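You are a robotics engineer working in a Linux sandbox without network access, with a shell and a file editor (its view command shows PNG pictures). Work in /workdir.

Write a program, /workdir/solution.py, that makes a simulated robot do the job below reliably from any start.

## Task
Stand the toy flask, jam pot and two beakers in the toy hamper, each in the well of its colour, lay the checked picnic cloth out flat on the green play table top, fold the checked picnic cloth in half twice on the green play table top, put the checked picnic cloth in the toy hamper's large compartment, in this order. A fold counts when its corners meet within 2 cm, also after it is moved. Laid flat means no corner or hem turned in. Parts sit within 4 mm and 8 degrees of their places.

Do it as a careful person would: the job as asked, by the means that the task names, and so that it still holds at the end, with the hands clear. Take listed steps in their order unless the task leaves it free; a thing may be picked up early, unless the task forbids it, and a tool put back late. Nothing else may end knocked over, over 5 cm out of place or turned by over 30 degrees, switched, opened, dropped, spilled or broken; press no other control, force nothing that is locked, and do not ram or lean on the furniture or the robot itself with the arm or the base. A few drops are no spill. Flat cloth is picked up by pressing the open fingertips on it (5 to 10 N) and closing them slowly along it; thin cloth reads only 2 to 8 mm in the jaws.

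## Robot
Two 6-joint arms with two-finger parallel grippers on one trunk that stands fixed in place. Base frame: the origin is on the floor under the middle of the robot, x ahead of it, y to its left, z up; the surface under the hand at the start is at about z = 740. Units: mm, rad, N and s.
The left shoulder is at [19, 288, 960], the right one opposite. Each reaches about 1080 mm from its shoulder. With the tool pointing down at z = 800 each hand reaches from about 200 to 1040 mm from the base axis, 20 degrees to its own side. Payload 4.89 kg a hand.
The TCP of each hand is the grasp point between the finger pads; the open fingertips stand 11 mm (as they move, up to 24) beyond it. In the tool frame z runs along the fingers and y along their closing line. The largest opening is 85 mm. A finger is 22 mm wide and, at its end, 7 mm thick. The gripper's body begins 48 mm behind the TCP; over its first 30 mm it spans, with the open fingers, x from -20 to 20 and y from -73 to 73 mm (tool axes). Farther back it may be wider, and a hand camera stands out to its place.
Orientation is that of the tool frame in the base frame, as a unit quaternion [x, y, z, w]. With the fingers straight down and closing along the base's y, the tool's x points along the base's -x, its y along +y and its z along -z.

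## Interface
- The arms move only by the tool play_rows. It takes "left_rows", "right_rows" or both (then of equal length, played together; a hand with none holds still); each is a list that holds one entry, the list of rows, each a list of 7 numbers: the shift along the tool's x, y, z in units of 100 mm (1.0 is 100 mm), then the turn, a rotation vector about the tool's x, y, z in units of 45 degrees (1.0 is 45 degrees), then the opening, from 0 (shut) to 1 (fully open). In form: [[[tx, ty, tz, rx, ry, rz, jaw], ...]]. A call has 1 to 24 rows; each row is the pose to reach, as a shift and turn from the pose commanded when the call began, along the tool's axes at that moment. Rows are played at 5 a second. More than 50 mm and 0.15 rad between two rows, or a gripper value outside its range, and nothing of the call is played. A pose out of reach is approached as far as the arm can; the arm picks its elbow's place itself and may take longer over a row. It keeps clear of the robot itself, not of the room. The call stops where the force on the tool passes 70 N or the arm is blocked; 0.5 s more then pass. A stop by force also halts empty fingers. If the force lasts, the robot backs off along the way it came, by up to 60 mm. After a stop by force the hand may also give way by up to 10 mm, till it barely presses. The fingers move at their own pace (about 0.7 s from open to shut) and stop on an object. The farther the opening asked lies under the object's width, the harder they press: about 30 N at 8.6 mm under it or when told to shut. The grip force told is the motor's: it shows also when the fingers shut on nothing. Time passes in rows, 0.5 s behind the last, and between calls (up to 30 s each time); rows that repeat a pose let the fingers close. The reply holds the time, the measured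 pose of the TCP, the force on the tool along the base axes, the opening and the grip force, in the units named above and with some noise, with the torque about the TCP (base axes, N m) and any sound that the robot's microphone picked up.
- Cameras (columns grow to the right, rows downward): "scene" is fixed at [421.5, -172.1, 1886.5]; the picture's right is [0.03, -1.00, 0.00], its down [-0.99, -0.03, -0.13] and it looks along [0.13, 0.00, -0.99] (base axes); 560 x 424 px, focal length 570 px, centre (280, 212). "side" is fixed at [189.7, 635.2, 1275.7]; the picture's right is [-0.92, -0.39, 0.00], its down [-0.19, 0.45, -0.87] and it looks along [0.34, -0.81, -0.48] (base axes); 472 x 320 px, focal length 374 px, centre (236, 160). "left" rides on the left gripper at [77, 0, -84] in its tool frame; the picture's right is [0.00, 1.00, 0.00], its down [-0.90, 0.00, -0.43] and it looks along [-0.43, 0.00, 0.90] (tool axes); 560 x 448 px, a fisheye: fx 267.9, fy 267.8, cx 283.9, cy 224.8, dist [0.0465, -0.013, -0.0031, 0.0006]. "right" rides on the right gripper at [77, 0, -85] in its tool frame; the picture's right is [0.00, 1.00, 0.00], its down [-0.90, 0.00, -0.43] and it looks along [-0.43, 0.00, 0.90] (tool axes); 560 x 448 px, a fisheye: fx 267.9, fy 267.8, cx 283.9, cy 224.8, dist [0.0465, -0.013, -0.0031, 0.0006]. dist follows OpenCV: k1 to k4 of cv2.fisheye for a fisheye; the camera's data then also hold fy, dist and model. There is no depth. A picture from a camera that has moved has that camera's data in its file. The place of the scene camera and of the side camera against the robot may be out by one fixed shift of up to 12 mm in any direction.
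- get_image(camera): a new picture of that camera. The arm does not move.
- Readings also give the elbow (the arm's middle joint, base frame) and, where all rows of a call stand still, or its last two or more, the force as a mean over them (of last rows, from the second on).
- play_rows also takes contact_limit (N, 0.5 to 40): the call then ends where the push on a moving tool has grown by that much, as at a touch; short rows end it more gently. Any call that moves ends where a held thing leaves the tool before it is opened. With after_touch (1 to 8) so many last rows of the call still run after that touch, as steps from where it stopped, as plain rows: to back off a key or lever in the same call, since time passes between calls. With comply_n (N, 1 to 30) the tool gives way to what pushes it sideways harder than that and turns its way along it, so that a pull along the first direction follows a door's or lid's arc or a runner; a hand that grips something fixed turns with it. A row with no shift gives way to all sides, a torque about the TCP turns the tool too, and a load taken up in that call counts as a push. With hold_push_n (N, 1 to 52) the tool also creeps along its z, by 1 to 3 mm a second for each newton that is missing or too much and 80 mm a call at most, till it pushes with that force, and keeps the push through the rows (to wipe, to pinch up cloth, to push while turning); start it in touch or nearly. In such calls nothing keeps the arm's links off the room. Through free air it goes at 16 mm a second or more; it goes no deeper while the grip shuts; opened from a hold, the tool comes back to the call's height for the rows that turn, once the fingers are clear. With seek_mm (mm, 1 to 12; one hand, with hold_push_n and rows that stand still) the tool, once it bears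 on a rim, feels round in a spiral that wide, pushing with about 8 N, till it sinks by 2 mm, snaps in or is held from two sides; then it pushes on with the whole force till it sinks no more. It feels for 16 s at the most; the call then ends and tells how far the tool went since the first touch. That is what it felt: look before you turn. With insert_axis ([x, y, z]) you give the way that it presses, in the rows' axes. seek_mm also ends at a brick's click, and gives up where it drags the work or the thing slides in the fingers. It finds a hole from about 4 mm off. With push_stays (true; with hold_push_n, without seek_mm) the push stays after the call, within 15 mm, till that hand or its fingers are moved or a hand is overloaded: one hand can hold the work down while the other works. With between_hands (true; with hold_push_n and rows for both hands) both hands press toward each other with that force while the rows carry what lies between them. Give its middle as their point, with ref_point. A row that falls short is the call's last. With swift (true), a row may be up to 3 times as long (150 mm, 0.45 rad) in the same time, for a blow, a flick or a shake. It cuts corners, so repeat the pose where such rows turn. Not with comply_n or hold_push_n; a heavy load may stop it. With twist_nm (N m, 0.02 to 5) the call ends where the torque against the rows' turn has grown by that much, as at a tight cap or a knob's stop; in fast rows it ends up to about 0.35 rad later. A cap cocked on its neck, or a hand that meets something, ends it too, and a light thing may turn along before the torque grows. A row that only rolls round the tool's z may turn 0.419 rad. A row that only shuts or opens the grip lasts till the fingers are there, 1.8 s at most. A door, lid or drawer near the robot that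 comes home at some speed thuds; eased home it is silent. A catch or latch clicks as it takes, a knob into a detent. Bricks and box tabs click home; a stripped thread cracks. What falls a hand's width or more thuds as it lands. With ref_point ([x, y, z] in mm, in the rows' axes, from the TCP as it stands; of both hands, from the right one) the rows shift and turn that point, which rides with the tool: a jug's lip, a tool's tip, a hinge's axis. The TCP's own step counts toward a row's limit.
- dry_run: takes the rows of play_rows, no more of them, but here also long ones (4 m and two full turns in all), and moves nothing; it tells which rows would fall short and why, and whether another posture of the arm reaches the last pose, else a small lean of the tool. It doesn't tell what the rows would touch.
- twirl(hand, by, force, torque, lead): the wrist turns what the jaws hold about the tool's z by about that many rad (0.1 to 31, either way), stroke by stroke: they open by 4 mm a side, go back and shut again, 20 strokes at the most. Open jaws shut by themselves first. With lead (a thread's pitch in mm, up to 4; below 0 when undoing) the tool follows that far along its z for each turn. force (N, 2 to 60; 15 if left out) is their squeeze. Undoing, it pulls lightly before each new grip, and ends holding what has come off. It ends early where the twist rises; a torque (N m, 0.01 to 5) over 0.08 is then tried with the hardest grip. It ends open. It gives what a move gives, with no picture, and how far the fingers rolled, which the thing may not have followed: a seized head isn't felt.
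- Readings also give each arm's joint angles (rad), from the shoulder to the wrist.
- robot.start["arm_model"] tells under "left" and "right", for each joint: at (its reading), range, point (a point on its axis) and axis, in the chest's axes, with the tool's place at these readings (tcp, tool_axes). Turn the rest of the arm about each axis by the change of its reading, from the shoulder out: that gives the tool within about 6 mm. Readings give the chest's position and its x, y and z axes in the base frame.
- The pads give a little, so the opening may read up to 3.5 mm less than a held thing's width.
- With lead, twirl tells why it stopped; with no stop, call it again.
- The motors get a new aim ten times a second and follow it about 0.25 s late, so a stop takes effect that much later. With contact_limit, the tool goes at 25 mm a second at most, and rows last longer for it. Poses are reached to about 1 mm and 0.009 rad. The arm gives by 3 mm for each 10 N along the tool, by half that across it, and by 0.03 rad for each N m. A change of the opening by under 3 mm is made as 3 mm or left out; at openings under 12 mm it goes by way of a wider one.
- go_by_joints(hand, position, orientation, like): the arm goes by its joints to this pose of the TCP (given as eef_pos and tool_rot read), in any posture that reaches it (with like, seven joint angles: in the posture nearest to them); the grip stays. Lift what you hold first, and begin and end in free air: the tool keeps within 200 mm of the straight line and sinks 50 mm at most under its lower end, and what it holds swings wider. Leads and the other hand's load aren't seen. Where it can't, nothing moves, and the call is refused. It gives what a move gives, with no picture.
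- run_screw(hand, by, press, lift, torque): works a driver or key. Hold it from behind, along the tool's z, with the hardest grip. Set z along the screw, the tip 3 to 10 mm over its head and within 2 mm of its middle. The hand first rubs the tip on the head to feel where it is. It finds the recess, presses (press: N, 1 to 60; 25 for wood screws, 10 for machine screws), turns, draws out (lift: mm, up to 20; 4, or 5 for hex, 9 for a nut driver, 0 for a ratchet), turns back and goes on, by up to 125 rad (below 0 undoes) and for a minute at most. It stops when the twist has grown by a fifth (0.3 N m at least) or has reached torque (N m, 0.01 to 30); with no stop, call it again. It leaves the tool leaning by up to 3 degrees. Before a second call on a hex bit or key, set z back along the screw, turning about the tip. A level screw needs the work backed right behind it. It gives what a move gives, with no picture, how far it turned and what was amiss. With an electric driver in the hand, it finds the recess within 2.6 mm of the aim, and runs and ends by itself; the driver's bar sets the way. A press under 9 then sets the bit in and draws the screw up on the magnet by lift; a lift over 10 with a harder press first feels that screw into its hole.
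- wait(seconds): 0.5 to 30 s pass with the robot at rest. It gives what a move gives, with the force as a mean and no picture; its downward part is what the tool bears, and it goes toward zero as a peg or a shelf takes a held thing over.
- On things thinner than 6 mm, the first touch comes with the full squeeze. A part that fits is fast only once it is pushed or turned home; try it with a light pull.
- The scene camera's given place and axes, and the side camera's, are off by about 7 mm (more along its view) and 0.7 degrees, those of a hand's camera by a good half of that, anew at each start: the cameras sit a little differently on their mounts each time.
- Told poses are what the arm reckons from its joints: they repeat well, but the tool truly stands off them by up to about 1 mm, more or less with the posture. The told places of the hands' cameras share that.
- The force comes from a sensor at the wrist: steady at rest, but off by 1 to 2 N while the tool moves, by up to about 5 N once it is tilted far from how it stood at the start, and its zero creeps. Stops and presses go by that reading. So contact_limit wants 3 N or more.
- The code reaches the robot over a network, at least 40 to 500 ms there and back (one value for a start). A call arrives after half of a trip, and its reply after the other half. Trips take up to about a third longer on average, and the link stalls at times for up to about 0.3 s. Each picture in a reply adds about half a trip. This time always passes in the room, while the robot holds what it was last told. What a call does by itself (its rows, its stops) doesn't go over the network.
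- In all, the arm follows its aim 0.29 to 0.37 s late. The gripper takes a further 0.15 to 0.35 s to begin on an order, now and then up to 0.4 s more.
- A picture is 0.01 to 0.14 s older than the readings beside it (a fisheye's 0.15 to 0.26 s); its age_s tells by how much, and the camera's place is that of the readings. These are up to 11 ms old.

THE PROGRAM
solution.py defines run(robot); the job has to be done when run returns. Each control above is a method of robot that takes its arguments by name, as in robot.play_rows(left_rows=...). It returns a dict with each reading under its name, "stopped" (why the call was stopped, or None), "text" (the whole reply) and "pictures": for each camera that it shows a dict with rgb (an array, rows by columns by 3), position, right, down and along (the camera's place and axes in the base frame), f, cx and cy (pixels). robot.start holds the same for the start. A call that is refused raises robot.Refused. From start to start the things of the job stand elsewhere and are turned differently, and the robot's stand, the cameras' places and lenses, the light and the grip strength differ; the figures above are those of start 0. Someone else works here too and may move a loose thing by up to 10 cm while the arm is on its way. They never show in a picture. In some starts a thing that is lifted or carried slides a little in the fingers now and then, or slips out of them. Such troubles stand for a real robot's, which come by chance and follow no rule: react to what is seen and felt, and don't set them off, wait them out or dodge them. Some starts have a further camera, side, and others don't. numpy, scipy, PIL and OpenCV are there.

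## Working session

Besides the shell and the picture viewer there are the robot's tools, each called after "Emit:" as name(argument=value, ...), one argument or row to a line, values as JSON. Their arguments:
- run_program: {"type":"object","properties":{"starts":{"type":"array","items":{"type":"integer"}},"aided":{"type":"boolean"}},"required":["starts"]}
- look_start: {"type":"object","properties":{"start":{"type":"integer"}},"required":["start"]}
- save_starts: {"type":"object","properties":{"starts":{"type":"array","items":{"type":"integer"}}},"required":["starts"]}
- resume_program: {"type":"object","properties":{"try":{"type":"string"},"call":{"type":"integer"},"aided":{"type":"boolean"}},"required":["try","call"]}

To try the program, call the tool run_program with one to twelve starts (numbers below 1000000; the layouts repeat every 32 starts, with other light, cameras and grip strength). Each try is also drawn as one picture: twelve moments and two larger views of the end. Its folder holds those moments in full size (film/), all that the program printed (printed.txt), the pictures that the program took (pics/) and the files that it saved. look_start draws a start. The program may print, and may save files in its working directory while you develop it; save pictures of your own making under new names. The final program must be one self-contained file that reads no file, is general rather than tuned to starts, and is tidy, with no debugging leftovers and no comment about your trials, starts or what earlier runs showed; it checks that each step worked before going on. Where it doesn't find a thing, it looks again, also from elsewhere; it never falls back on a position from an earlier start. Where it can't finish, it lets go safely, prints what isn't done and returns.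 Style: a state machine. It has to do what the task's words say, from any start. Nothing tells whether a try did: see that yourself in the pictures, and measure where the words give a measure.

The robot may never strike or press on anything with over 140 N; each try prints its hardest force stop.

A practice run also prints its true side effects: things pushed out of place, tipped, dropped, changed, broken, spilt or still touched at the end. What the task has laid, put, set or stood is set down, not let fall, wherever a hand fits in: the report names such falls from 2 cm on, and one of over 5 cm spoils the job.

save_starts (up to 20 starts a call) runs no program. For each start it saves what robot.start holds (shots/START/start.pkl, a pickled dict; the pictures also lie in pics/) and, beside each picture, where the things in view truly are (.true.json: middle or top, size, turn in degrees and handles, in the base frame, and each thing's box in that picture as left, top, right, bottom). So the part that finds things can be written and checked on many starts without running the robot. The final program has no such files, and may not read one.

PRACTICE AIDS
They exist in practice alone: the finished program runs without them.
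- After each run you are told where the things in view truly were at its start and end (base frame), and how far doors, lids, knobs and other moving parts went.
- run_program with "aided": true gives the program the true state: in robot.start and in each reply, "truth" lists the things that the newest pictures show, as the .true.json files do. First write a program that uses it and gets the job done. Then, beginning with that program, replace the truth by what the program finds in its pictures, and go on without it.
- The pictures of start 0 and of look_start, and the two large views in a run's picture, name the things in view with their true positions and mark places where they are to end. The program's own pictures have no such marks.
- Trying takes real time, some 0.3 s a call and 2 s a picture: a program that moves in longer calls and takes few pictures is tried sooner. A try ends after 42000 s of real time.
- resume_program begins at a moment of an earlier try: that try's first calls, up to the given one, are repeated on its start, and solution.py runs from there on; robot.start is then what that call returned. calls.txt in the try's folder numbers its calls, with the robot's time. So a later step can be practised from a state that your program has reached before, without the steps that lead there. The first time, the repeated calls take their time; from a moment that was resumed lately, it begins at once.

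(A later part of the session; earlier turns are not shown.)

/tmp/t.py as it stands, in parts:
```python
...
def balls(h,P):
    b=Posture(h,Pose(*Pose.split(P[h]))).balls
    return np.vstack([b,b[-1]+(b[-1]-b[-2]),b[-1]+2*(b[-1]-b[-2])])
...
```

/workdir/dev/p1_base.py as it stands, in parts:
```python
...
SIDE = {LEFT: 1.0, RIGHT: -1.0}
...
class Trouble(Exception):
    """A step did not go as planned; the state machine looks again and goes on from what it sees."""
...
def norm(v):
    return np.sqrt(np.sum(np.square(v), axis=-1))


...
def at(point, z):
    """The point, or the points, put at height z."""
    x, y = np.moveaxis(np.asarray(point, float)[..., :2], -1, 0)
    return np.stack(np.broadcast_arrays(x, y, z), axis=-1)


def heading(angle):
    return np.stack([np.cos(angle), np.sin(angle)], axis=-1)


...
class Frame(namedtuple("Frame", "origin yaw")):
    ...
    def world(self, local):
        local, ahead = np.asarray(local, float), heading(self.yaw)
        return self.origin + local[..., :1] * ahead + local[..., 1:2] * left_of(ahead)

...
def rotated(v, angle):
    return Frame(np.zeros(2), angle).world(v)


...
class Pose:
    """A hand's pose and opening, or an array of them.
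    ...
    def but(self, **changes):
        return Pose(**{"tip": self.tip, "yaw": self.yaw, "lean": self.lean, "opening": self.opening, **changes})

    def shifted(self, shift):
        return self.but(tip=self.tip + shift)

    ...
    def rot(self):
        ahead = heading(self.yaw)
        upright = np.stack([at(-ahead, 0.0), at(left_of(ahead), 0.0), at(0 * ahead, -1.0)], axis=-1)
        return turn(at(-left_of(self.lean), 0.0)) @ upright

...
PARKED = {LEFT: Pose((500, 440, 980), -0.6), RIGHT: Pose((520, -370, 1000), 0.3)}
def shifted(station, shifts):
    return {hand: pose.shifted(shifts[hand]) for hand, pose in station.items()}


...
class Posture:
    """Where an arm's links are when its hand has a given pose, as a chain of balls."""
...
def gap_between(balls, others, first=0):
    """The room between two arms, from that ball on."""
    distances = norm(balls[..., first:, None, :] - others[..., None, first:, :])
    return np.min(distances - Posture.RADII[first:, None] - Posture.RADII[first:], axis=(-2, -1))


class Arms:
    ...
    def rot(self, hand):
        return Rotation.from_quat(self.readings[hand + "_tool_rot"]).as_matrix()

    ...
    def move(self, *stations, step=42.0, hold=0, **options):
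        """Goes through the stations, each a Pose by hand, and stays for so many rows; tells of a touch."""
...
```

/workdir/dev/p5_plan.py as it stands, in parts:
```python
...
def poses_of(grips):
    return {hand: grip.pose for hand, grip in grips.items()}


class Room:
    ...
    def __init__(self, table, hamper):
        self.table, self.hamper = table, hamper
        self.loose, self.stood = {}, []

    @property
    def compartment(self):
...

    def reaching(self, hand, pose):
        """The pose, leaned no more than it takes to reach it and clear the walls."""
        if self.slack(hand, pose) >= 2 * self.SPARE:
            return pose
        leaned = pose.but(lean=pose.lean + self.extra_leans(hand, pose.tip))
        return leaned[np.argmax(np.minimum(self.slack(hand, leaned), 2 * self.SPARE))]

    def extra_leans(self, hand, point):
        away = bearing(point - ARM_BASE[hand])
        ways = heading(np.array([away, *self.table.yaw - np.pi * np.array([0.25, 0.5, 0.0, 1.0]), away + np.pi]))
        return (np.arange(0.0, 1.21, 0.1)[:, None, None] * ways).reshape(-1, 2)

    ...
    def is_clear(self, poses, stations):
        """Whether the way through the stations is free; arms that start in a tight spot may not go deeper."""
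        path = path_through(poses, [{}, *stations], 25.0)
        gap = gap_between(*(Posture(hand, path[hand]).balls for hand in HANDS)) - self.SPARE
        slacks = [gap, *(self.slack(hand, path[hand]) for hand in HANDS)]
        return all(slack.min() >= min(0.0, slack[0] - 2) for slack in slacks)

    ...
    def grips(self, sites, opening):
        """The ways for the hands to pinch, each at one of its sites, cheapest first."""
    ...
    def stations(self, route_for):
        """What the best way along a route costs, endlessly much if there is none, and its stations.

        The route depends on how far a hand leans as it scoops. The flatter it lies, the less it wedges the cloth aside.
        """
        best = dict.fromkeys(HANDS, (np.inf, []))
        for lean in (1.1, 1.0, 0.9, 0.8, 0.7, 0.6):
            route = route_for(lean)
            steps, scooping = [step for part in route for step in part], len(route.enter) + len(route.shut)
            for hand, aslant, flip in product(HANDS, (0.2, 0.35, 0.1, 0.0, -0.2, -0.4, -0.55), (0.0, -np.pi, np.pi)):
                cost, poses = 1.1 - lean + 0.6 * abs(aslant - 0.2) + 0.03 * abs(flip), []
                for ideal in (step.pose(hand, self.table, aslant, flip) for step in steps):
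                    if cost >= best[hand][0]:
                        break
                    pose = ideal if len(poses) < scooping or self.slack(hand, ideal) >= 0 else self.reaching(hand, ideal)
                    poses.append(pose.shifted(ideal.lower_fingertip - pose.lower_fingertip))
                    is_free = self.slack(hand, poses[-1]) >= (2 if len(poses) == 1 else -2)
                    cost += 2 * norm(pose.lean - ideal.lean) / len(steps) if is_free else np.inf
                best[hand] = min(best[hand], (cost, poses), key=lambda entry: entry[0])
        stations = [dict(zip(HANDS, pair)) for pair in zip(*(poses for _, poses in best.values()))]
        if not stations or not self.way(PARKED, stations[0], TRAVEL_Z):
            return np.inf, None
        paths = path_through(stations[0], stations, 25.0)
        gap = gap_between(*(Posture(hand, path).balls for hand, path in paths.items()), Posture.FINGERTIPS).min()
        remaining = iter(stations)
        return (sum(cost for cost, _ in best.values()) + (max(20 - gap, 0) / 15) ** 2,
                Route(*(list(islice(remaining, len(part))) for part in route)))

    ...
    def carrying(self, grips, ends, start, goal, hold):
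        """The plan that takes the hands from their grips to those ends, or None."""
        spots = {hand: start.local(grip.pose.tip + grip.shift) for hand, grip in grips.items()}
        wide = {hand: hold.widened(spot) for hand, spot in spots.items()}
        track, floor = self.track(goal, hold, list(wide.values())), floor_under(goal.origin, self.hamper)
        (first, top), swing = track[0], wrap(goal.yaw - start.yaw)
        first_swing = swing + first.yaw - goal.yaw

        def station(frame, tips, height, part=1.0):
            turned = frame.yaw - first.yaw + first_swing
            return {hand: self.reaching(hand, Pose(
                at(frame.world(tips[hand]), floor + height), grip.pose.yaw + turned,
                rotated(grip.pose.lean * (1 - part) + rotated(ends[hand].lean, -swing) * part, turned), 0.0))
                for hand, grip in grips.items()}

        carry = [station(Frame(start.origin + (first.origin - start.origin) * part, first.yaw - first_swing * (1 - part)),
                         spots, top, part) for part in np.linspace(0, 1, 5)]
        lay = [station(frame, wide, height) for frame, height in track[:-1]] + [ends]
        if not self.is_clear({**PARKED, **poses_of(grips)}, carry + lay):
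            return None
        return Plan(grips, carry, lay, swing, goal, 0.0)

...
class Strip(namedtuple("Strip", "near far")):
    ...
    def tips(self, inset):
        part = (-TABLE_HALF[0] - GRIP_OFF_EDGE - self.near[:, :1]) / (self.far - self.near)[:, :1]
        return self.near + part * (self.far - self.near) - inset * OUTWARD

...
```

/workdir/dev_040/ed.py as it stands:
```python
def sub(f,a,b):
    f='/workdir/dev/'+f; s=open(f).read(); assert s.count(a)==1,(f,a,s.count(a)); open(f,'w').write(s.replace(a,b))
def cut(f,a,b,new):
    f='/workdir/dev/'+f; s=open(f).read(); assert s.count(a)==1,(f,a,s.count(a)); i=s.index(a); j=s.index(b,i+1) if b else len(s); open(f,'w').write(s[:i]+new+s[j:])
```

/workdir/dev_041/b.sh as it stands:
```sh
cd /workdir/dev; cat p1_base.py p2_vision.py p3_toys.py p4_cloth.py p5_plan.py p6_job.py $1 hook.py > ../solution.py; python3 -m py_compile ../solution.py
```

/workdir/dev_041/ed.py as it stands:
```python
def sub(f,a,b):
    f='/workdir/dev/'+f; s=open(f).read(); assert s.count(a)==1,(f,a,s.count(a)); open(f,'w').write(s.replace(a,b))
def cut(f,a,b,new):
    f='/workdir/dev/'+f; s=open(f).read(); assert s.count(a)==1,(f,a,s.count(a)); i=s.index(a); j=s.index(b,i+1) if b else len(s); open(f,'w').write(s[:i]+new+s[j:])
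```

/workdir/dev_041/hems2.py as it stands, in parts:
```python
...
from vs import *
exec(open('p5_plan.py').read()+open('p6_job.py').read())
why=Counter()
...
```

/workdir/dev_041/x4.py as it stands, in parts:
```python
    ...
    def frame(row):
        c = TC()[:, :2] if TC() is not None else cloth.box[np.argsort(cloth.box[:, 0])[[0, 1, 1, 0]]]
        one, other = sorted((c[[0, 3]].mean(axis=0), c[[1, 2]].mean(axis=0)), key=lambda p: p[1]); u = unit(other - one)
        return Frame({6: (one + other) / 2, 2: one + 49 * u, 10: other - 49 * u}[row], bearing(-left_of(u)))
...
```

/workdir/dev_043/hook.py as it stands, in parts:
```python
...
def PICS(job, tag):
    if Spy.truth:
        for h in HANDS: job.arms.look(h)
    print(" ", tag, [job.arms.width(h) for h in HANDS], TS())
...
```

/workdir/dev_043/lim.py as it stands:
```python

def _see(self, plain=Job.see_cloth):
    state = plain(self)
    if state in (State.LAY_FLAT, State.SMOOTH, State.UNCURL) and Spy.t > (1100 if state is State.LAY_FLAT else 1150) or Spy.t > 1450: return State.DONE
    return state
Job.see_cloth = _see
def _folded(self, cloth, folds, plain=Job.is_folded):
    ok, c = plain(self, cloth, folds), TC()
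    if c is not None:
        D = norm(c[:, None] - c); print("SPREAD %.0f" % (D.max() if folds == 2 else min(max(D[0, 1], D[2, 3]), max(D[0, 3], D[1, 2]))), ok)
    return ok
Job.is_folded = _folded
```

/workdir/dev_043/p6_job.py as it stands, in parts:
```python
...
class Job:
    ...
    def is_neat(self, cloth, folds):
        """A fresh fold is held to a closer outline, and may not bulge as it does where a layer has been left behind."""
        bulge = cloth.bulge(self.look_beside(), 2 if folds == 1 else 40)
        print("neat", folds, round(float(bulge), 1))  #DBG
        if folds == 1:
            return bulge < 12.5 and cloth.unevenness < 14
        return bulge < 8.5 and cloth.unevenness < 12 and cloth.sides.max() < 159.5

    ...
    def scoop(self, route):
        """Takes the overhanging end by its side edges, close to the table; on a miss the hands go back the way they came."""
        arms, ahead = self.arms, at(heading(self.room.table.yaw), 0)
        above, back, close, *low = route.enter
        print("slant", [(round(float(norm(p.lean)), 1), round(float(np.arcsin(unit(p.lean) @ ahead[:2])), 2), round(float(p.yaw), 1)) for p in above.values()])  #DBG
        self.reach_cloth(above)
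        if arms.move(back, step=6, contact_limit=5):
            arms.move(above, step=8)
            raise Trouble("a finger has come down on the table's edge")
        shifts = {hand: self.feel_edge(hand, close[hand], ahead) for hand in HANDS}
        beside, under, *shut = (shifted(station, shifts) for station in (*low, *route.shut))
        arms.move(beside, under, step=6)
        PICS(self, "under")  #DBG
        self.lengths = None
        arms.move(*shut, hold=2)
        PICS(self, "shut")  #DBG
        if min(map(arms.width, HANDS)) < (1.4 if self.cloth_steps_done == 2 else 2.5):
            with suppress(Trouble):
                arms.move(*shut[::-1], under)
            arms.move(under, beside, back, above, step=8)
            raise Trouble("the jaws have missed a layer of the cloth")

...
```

```bash
cd /workdir/dev; cat > ed12.py <<'EOF'
from ed import *
cut('p5_plan.py','    def reaching(self, hand, pose):','    def extra_leans','''    def reaching(self, hand, pose, other_arm=None):
        """The pose, leaned no more than it takes to reach it and to clear the walls and the other arm's balls."""
        def slack(poses):
            gap = np.inf if other_arm is None else gap_between(Posture(hand, poses).balls, other_arm) - self.SPARE
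            return np.minimum(np.minimum(self.slack(hand, poses), gap), 2 * self.SPARE)

        if slack(pose) == 2 * self.SPARE:
            return pose
        leaned = pose.but(lean=pose.lean + self.extra_leans(hand, pose.tip))
        return leaned[np.argmax(slack(leaned))]

''')
cut('p5_plan.py','        def station(frame, tips, height, part=1.0):','        carry = [station(','''        def station(frame, tips, height, part=1.0):
            turned, poses, other_arm = frame.yaw - first.yaw + first_swing, {}, None
            for hand in sorted(grips, key=SIDE.get):
                grip = grips[hand].pose
                lean = rotated(grip.lean * (1 - part) + rotated(ends[hand].lean, -swing) * part, turned)
                pose = Pose(at(frame.world(tips[hand]), floor + height), grip.yaw + turned, lean, 0.0)
                poses[hand] = self.reaching(hand, pose, other_arm)
                other_arm = Posture(hand, poses[hand]).balls
            return poses

''')
EOF
python3 ed12.py; python3 hems2.py 0 043:120:70;  python3 hems2.py 90 043:120:70
```

```text
120 70 True
   ways 30 [0.1 0.2 0.2 0.2 1.5 1.5] places [(np.float64(0.8), 0), (np.float64(0.8), 0), (np.float64(0.9), 0)] -> 1.0 {'try': 1, 'ok': 1}
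120 70 True
   ways 25 [0.3 0.3 0.3 0.4 1.5 1.5] places [(np.float64(1.9), 0), (np.float64(2.7), 0), (np.float64(2.9), 0)] -> None {}
   ways 30 [0.4 0.4 0.5 0.5 1.5 1.5] places [(np.float64(0.8), 0), (np.float64(0.9), 0), (np.float64(0.9), 0)] -> 1.4 {'try': 1, 'ok': 1}
```

```bash
cd /workdir/dev; cat > ed13.py <<'EOF'
from ed import *
sub('p5_plan.py','''        self.loose, self.stood = {}, []
''','''        self.loose, self.stood = {}, []
        self.flattest_scoop = 1.1
''')
sub('p5_plan.py','''        for lean in (1.1, 1.0, 0.9, 0.8, 0.7, 0.6):
''','''        for lean in np.arange(self.flattest_scoop, 0.55, -0.1):
''')
sub('p6_job.py','''        beside, under, *shut = (shifted(station, shifts) for station in (*low, *route.shut))
        arms.move(beside, under, step=6)
        PICS(self, "under")  #DBG
        self.lengths = None
''','''        close, beside, under, *shut = (shifted(station, shifts) for station in (close, *low, *route.shut))
        if arms.move(beside, under, step=5, contact_limit=10):
            self.room.flattest_scoop = max(min(norm(pose.lean) for pose in under.values()) - 0.1, 0.6)
            arms.move(close, back, above, step=8)
            raise Trouble("a hand has met the table")
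        PICS(self, "under")  #DBG
        self.lengths = None
''')
sub('p6_job.py','return bulge < 12.5 and','return bulge < 13.5 and')
EOF
python3 ed13.py; sh b.sh lim.py; cat sim.py | head -70; (time python3 sim.py 2 24 > /tmp/s1.txt 2>&1 &  python3 sim.py 14 15 > /tmp/s2.txt 2>&1; wait); cut -c1-250 /tmp/s1.txt /tmp/s2.txt | tail -50
```

```text
# crude offline world: perfect motion, flat rendering, canned cloth behaviour. python3 sim.py [-v] starts...
import os,json,sys,time
exec(open('/workdir/solution.py').read())
os.makedirs("/tmp/s%d"%os.getpid(),exist_ok=True); os.chdir("/tmp/s%d"%os.getpid())
COL=dict(blue=(40,90,200),purple=(130,80,190),yellow=(220,185,40),pink=(225,110,165))
Cloth.bulge=lambda *a: 0.
class Fake:
    class Refused(Exception): pass
    def __init__(s,n):
        s.start=pickle.load(open(f'/workdir/shots/{n}/start.pkl','rb')); s.st={k:v for k,v in s.start.items() if k!='pictures'}; s.st.update(text='',stopped=None)
        T=list({str(t.get('centre',t.get('top'))):t for c in('left','right','scene') for t in json.load(open(f'/workdir/shots/{n}/pics/000_{c}.true.json'))['things']}.values()); g=lambda nm:[t for t in T if t['name']==nm]
        s.table=Frame(np.array(g('green play table top')[0]['top'][:2]),0.); s.h=Frame(s.table.origin-[75,-268],0.); s.rng=np.random.default_rng(n)
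        s.toys=[Sighting(toy,np.array(t['centre']),UP) for toy,t in zip(TOYS,g('toy flask')+g('toy jam pot')+g('toy beaker'))]; s.held=None
        if LIE: k=n%4; s.toys[k]=Sighting(TOYS[k],at(s.toys[k].middle,756.5),at(heading(s.rng.uniform(0,6.3)),0))
        c=np.array(g('checked picnic cloth')[0]['centre'][:2]); s.cf=Frame(c,s.rng.uniform(0,6.3)); s.poly=np.array([(80,80),(20,80),(-50,50),(-75,0),(-60,-55),(0,-75),(55,-50),(80,20.)]); s.stage='heap'
        s.yaw={h:0. for h in HANDS}; s.hold={}; s.trail=[]; s.room=Room(s.table,s.h); s.worst=[99,99]; s.log=[]
        p=s.start['pictures']['right']; s.p=p; ax=np.column_stack([p[k] for k in('right','down','along')]); R0=s.R(RIGHT); s.M=R0.T@ax; s.m=R0.T@(np.array(p['position'])-s.st['right_eef_pos'])
        v=View(p,np.zeros(6)); v.axes=np.diag([1,1,-1.]); v.position=np.zeros(3); s.rays=v.on_level(np.moveaxis(np.mgrid[:448,:560][::-1],0,-1),-1)*[1,1,-1]
    def R(s,h): return Rotation.from_quat(s.st[h+'_tool_rot']).as_matrix()
    def tip(s,h): return np.array(s.st[h+'_eef_pos'])+24*s.R(h)[:,2]
    def play_rows(s,**kw):
        H=[h for h in HANDS if h+'_rows' in kw]; rows={h:np.array(kw[h+'_rows'][0]) for h in H}; p0={h:(np.array(s.st[h+'_eef_pos']),s.R(h)) for h in H}; stop=None; N=len(rows[H[0]]); assert 1<=N<=24
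        for h in H:
            r=np.vstack([np.zeros(7),rows[h]]); rs=Rotation.from_rotvec(r[:,3:6]*np.pi/4)
            if norm(np.diff(r[:,:3],axis=0)).max()>(1.5 if kw.get('swift') else .5) or (rs[:-1].inv()*rs[1:]).magnitude().max()>.15 or r[:,6].min()<0 or r[:,6].max()>1: raise s.Refused('step')
        s.st['time_s']+=.9+4*('hold_push_n' in kw)
        for i in range(N):
            for h in H:
                old=s.R(h); op=s.tip(h); R=p0[h][1]@turn(rows[h][i,3:6]*np.pi/4); s.st[h+'_eef_pos']=p0[h][0]+p0[h][1]@rows[h][i,:3]*100; s.st[h+'_tool_rot']=Rotation.from_matrix(R).as_quat()
                s.yaw[h]-=Rotation.from_matrix(old.T@R).as_rotvec()[2]; s.st[h+'_joint angles']=[-SIDE[h]*s.yaw[h],0]; w=rows[h][i,6]*85; tip=s.tip(h); dt=max(.2,norm(tip-op)/25*('contact_limit' in kw))
                if h==RIGHT:
                    if s.held is None and 20<w<31:
                        for k,t in enumerate(s.toys):
                            if norm(t.level(t.toy.grip_at)-tip)<18: s.held=(k,(t.middle-tip)@R,t.axis@R)
                    if s.held:
                        k,m,a=s.held; t=s.toys[k]=s.toys[k]._replace(middle=tip+R@m,axis=R@a)
                        if w>36: s.held=None
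                        else: w=2*t.toy.radius-.3
                        if 'contact_limit' in kw and t.level(0)[2]<floor_under(t.middle,s.h)+2: stop='as was asked'
                if w==0 and tip[2]<775 and h not in s.hold and s.st[h+'_width']>5: s.hold[h]=1; s.trail=[]
                if w==0 and 'hold_push_n' in kw and not s.hold and i and s.stage=='flat':
                    k=norm(s.cf.world(s.poly)-tip[:2]).argmin(); s.poly[k]+=.85*(s.cf.local(tip)-s.cf.local(op))
                if w>10 and h in s.hold and s.stage=="half" and len(s.hold)==2 and len(H)==1: s.drop(); s.hold={}
                if w>10 and h in s.hold:
                    if all(k in H for k in s.hold): s.drop(); s.hold={}
                    else: del s.hold[h]
                s.st[h+'_width']=3. if h in s.hold else w
            s.st['time_s']+=dt
            if 'hold_push_n' in kw and abs(w-60)<.1:
                fr=Frame(np.mean([s.tip(h)[:2] for h in H],0),bearing(s.tip(H[0])-s.tip(H[1])) if len(H)==2 else bearing(s.R(H[0])[:,1]))
                if s.fr: s.cf=Frame(fr.world(s.fr.local(s.cf.origin)),s.cf.yaw+fr.yaw-s.fr.yaw)
                s.fr=fr
            else: s.fr=None
            if s.hold and s.stage=='half': s.cf=s.cf._replace(origin=np.minimum(s.cf.origin,(s.tip(RIGHT)[0]+161,9999)))
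            if s.hold: s.trail.append(np.mean([s.tip(h) for h in s.hold],0))
            if len(s.hold)==2 and 'contact_limit' in kw and norm(s.tip(LEFT)-s.tip(RIGHT))>(290 if s.stage=='kite' else 266)-sum(33*abs(s.R(h)[:,1]@unit(s.tip(LEFT)-s.tip(RIGHT)))**2 for h in HANDS): stop='as was asked'
            A=Arms.__new__(Arms); A.readings=s.st; A.asked={h:s.st[h+'_width'] for h in HANDS}; P=A.poses(); s.yaw={h:float(P[h].yaw) for h in HANDS}
            if i%2 or i==N-1:
                w=[min(s.room.slack(h,P[h]) for h in H),gap_between(*(Posture(h,P[h]).balls for h in HANDS))]
                if min(w)<-3 and min(w)<min(s.worst): print('TIGHT',np.round(w),P[LEFT].numbers,P[RIGHT].numbers)
                s.worst=np.minimum(s.worst,w)
            if stop: break
        return dict(s.st,stopped=stop)
    def drop(s):
        m=s.trail[-1]; far=[p for p in s.trail if norm((p-m)[:2])>70]
        if not far: return
        lead=bearing(m-far[-1]); L=294
        if len(s.hold)==1: s.stage,o,P='kite',70,[(0,0),(-300,85),(-400,0),(-290,-95)]
        elif s.stage=='kite':
            a=.41; sg=s.rng.choice([1,-1]); s.stage,o='as',65; f=Frame(np.array([0,158.]),-a); P=f.world([(0,0),(-L,0),(-L,-L),(-L*np.tan(a),-L)]); f=Frame(np.array([0,158.]),a); P=np.array([(0,0),(-L,0),(-L,-L),(-L*np.tan(a),-L)])
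2 [500  83] kite as flat half quarter packed 498s cpu60 [-0. -1.] costs 0.5@135 1.5@0 3.8@-90 0.3@0 []
24 [ 500 -117] kite as flat half quarter packed 544s cpu54 [-5.  9.] costs 0.9@150 2.2@0 4.8@-90 0.7@0 ['-5. 38.] [ 317.9 -349.5  740.8   -2.9    0.1   -0.6   62. ] [ 327.4 -476.7  748.4   -0.2    0.2    1.1   47.8]', '-5. 65.] [ 318.1 -282.8  740.8 
14 [ 650 -167] kite as flat half quarter packed 520s cpu75 [-8. 14.] costs 1.2@119 4.0@0 9.0@-180 2.7@0 ['-5. 91.] [ 461.3 -346.4  746.4   -3.1    0.    -0.8   62. ] [ 477.7 -475.4  748.4   -0.2    0.2    1.1   47.8]', '-8. 94.] [ 685.4 -359.3  738. 
15 [850  33] kite as flat flat half quarter packed 593s cpu102 [ -0. -42.] costs 1.0@105 4.7@-90 8.2@89 6.7@-180 1.9@0 ['14. -4.] [ 715.7 -172.5  753.9    0.     0.8    0.    27. ] [ 959.4 -168.4  753.1    2.1    0.4   -0.6   27. ]', '6. -18.] [ 715.
real	1m56.058s
user	1m49.821s
sys	0m0.513s
```

```bash
cd /workdir/dev; sed -n 70,100p sim.py; python3 sim.py -v 15 | grep -n "TIGHT\|CHOSE\|==\|While\|pinched" | cut -c1-260 | head -60
```

```text
            a=.41; sg=s.rng.choice([1,-1]); s.stage,o='as',65; f=Frame(np.array([0,158.]),-a); P=f.world([(0,0),(-L,0),(-L,-L),(-L*np.tan(a),-L)]); f=Frame(np.array([0,158.]),a); P=np.array([(0,0),(-L,0),(-L,-L),(-L*np.tan(a),-L)])
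            s.cf=Frame(Frame(m[:2]+o*heading(lead),lead).world((0,158*sg)),lead+a*sg); s.poly=P*[1,sg]; s.log.append(s.stage); return
        elif s.stage in('as','heap'): s.stage,o,P='flat',40,[(-20,L/2),(-L,L/2),(-L,-L/2),(-25,-L/2)]
        elif s.stage=='flat' and max(p[2] for p in s.trail)>950: o,P=22,[(0,L/2),(-L,L/2),(-L,-L/2),(0,-L/2)]
        elif s.stage=='flat': s.stage,o,P='half',12,[(0,L/2),(-L/2,L/2),(-L/2,-L/2),(0,-L/2)]
        else: s.stage,o,P=dict(half='quarter').get(s.stage,'packed'),5,[(0,L/4),(-L/2,L/4),(-L/2,-L/4),(0,-L/4)]
        s.cf=Frame(m[:2]+o*heading(lead),lead+s.rng.normal()*.02); s.poly=np.array(P,float); s.log.append(s.stage)
    def get_image(s,camera):
        pass
        R=s.R(RIGHT); ax=R@s.M; pos=np.array(s.st['right_eef_pos'])+R@s.m; d=s.rays@ax.T; hit=lambda z:(pos+d*((z-pos[2])/np.minimum(d[...,2:],-1e-3)))[...,:2]
        im=np.full((448,560,3),150,np.uint8); g=hit(741); im[s.table.beyond(TABLE_HALF,g)<0]=(120,148,128)
        l=s.cf.local(g); mk=cv2.fillPoly(np.zeros((1000,1000),np.uint8),[np.round(s.poly+500).astype(np.int32)],1); c=pick(mk,np.clip(l+500,-5,1005))>.5
        cl=np.array([(200,200,200),(190,120,120),(170,45,45)])[((l//9.8)%2).sum(-1).astype(int)]
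        if s.stage!='packed': im[c]=cl[c]
        im[(s.h.beyond(HAMPER_HALF,hit(770))<0)|(s.h.beyond(HAMPER_HALF,g)<0)]=(185,170,135)
        if s.stage=='packed': im[c]=cl[c]
        w=hit(758)
        for t in TOYS: im[np.abs(norm(w-s.h.world(t.well))-18.5)<1.3]=COL[t.colour]
        pic=dict(s.p,rgb=im,position=pos,right=ax[:,0],down=ax[:,1],along=ax[:,2]); v=View(pic,np.zeros(6))
        for t in sorted(s.toys,key=lambda t:-norm(t.middle-pos)):
            lb=t.labels(v); im[lb==1]=COL[t.toy.colour]; im[lb==2]=205
        return dict(pictures={camera:pic},text='')
V='-v' in sys.argv; LIE='-l' in sys.argv
for n in [int(a) for a in sys.argv[1:] if a[0]!='-']:
    open('log.txt','w'); f=Fake(n); t0=time.time(); Spy.n=0; run(f); L=open('log.txt').read().split('\n')
    if V: builtins.print('\n'.join(l[:230] for l in L if '==' not in l))
    import re
    builtins.print(n,f.h.origin.astype(int),' '.join(f.log),'%ds'%f.st['time_s'],'cpu%d'%(time.time()-t0),np.round(f.worst),'costs',' '.join(m[1]+'@'+m[2] for l in L for m in [re.search(r'cost (\S+) swing \S+ lead (\S+)',l)] if m),[l[-110:] for l in L if 'While' in l or 'Error' in l or 'TIGHT' in l][:2],flush=True)
23:[60 p25 88s] CHOSE [('?', 89, 1.0)] d 0 merit 0.7 cost 1.0 swing 3.0 lead 105 out [-45] of [('?', 1.0), ('?', 0.0), ('?', 0.0), ('?', 0.0), ('?', 0.0), ('?', 0.0)]
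24:[63 p25 100s] pinched [3.0] [('r', 3.0, 9.0, 0.0)]
27:[76 p26 143s] CHOSE [('?', 30, 0.0), ('?', 123, 0.0)] d 312 merit 0.6 cost 4.7 swing 1.6 lead -90 out [57, -72] of [('?', 0.0), ('?', 0.0), ('?', 0.0), ('?', 0.0)]
28:[79 p26 157s] pinched [3.0, 3.0] [('r', 3.0, 9.0, 0.0), ('l', 3.0, 9.0, 0.0)]
33:[99 p28 210s] CHOSE [('?', 90, 1.0), ('?', 59, 0.0)] d 299 merit 0.4 cost 8.2 swing 1.2 lead 89 out [-58, 0] of [('?', 0.0), ('?', 1.0), ('?', 0.3), ('?', 1.0)]
34:[102 p28 225s] pinched [3.0, 3.0] [('r', 3.0, 10.1, 0.1), ('l', 3.0, 14.3, 0.5)]
36:[110 p28 243s] TIGHT [14. -4.] [ 715.7 -172.5  753.9    0.     0.8    0.    27. ] [ 959.4 -168.4  753.1    2.1    0.4   -0.6   27. ]
37:[110 p28 243s] TIGHT [  6. -18.] [ 715.6 -164.7  753.9    0.     0.8    0.    41. ] [ 966.1 -164.3  753.1    2.1    0.4   -0.6   41. ]
38:[110 p28 243s] TIGHT [  2. -26.] [ 715.6 -160.7  753.9    0.     0.8    0.    48. ] [ 969.5 -162.3  753.1    2.1    0.4   -0.6   48. ]
40:[111 p28 250s] TIGHT [  4. -36.] [ 696.5 -161.   772.5    0.     0.8    0.    48. ] [ 960.6 -147.6  773.5    2.1    0.4   -0.6   48. ]
41:[111 p28 250s] TIGHT [  5. -42.] [ 686.9 -161.1  781.8    0.     0.8    0.    48. ] [ 956.2 -140.2  783.7    2.1    0.4   -0.6   48. ]
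49:[135 p35 325s] CHOSE [('?', 90, 1.0), ('?', 93, 1.0)] d 292 merit 1.6 cost 6.7 swing 0.0 lead -180 out [88, -88] of [('?', 1.0), ('?', 1.0), ('?', 1.0), ('?', 1.0)]
50:[139 p36 340s] pinched [3.0, 3.0] [('r', 3.0, 9.0, 0.0), ('l', 3.0, 9.0, 0.0)]
54:[152 p38 380s] pinched [12.0003, 12.0003] [('l', 3.0, 17.9, 0.5), ('r', 3.0, 12.6, 0.0)]
```

```bash
cd /workdir/dev; cat > ed14.py <<'EOF'
from ed import *
sub('p5_plan.py','''        if not self.is_clear({**PARKED, **poses_of(grips)}, carry + lay):
''','''        drawn_back = {hand: pose.but(opening=44.0).shifted(at(hold.stroke * heading(grips[hand].outward + swing), 0) - 40 * pose.rot[:, 2])
                      for hand, pose in ends.items()}
        if not self.is_clear({**PARKED, **poses_of(grips)}, [*carry, *lay, drawn_back]):
''')
EOF
python3 ed14.py; sh b.sh lim.py; (python3 sim.py 15 4 > /tmp/s1.txt 2>&1 &  python3 sim.py 14 0 > /tmp/s2.txt 2>&1; wait); cut -c1-200 /tmp/s1.txt /tmp/s2.txt; rm -rf ../dev_044; mkdir ../dev_044; cp p?_*.py hook.py lim.py ../dev_044
```

```text
15 [850  33] kite as kite as kite as flat half quarter packed 736s cpu129 [-1.  9.] costs 1.0@105 4.7@-90 0.8@104 4.6@-90 0.8@104 4.7@-90 6.6@-180 1.6@0 []
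4 [800  83] kite as flat half quarter packed 510s cpu57 [0. 9.] costs 0.7@105 2.6@90 3.6@0 0.4@0 []
14 [ 650 -167] kite as flat half quarter packed 520s cpu65 [-8. 14.] costs 1.2@119 4.0@0 9.0@-180 2.7@0 ['-5. 91.] [ 461.3 -346.4  746.4   -3.1    0.    -0.8   62. ] [ 477.7 -475.4  748.4   -0.2    0.
0 [600  83] kite as flat half quarter packed 494s cpu50 [-1. 17.] costs 0.7@150 1.5@0 3.8@-90 0.3@0 []
```

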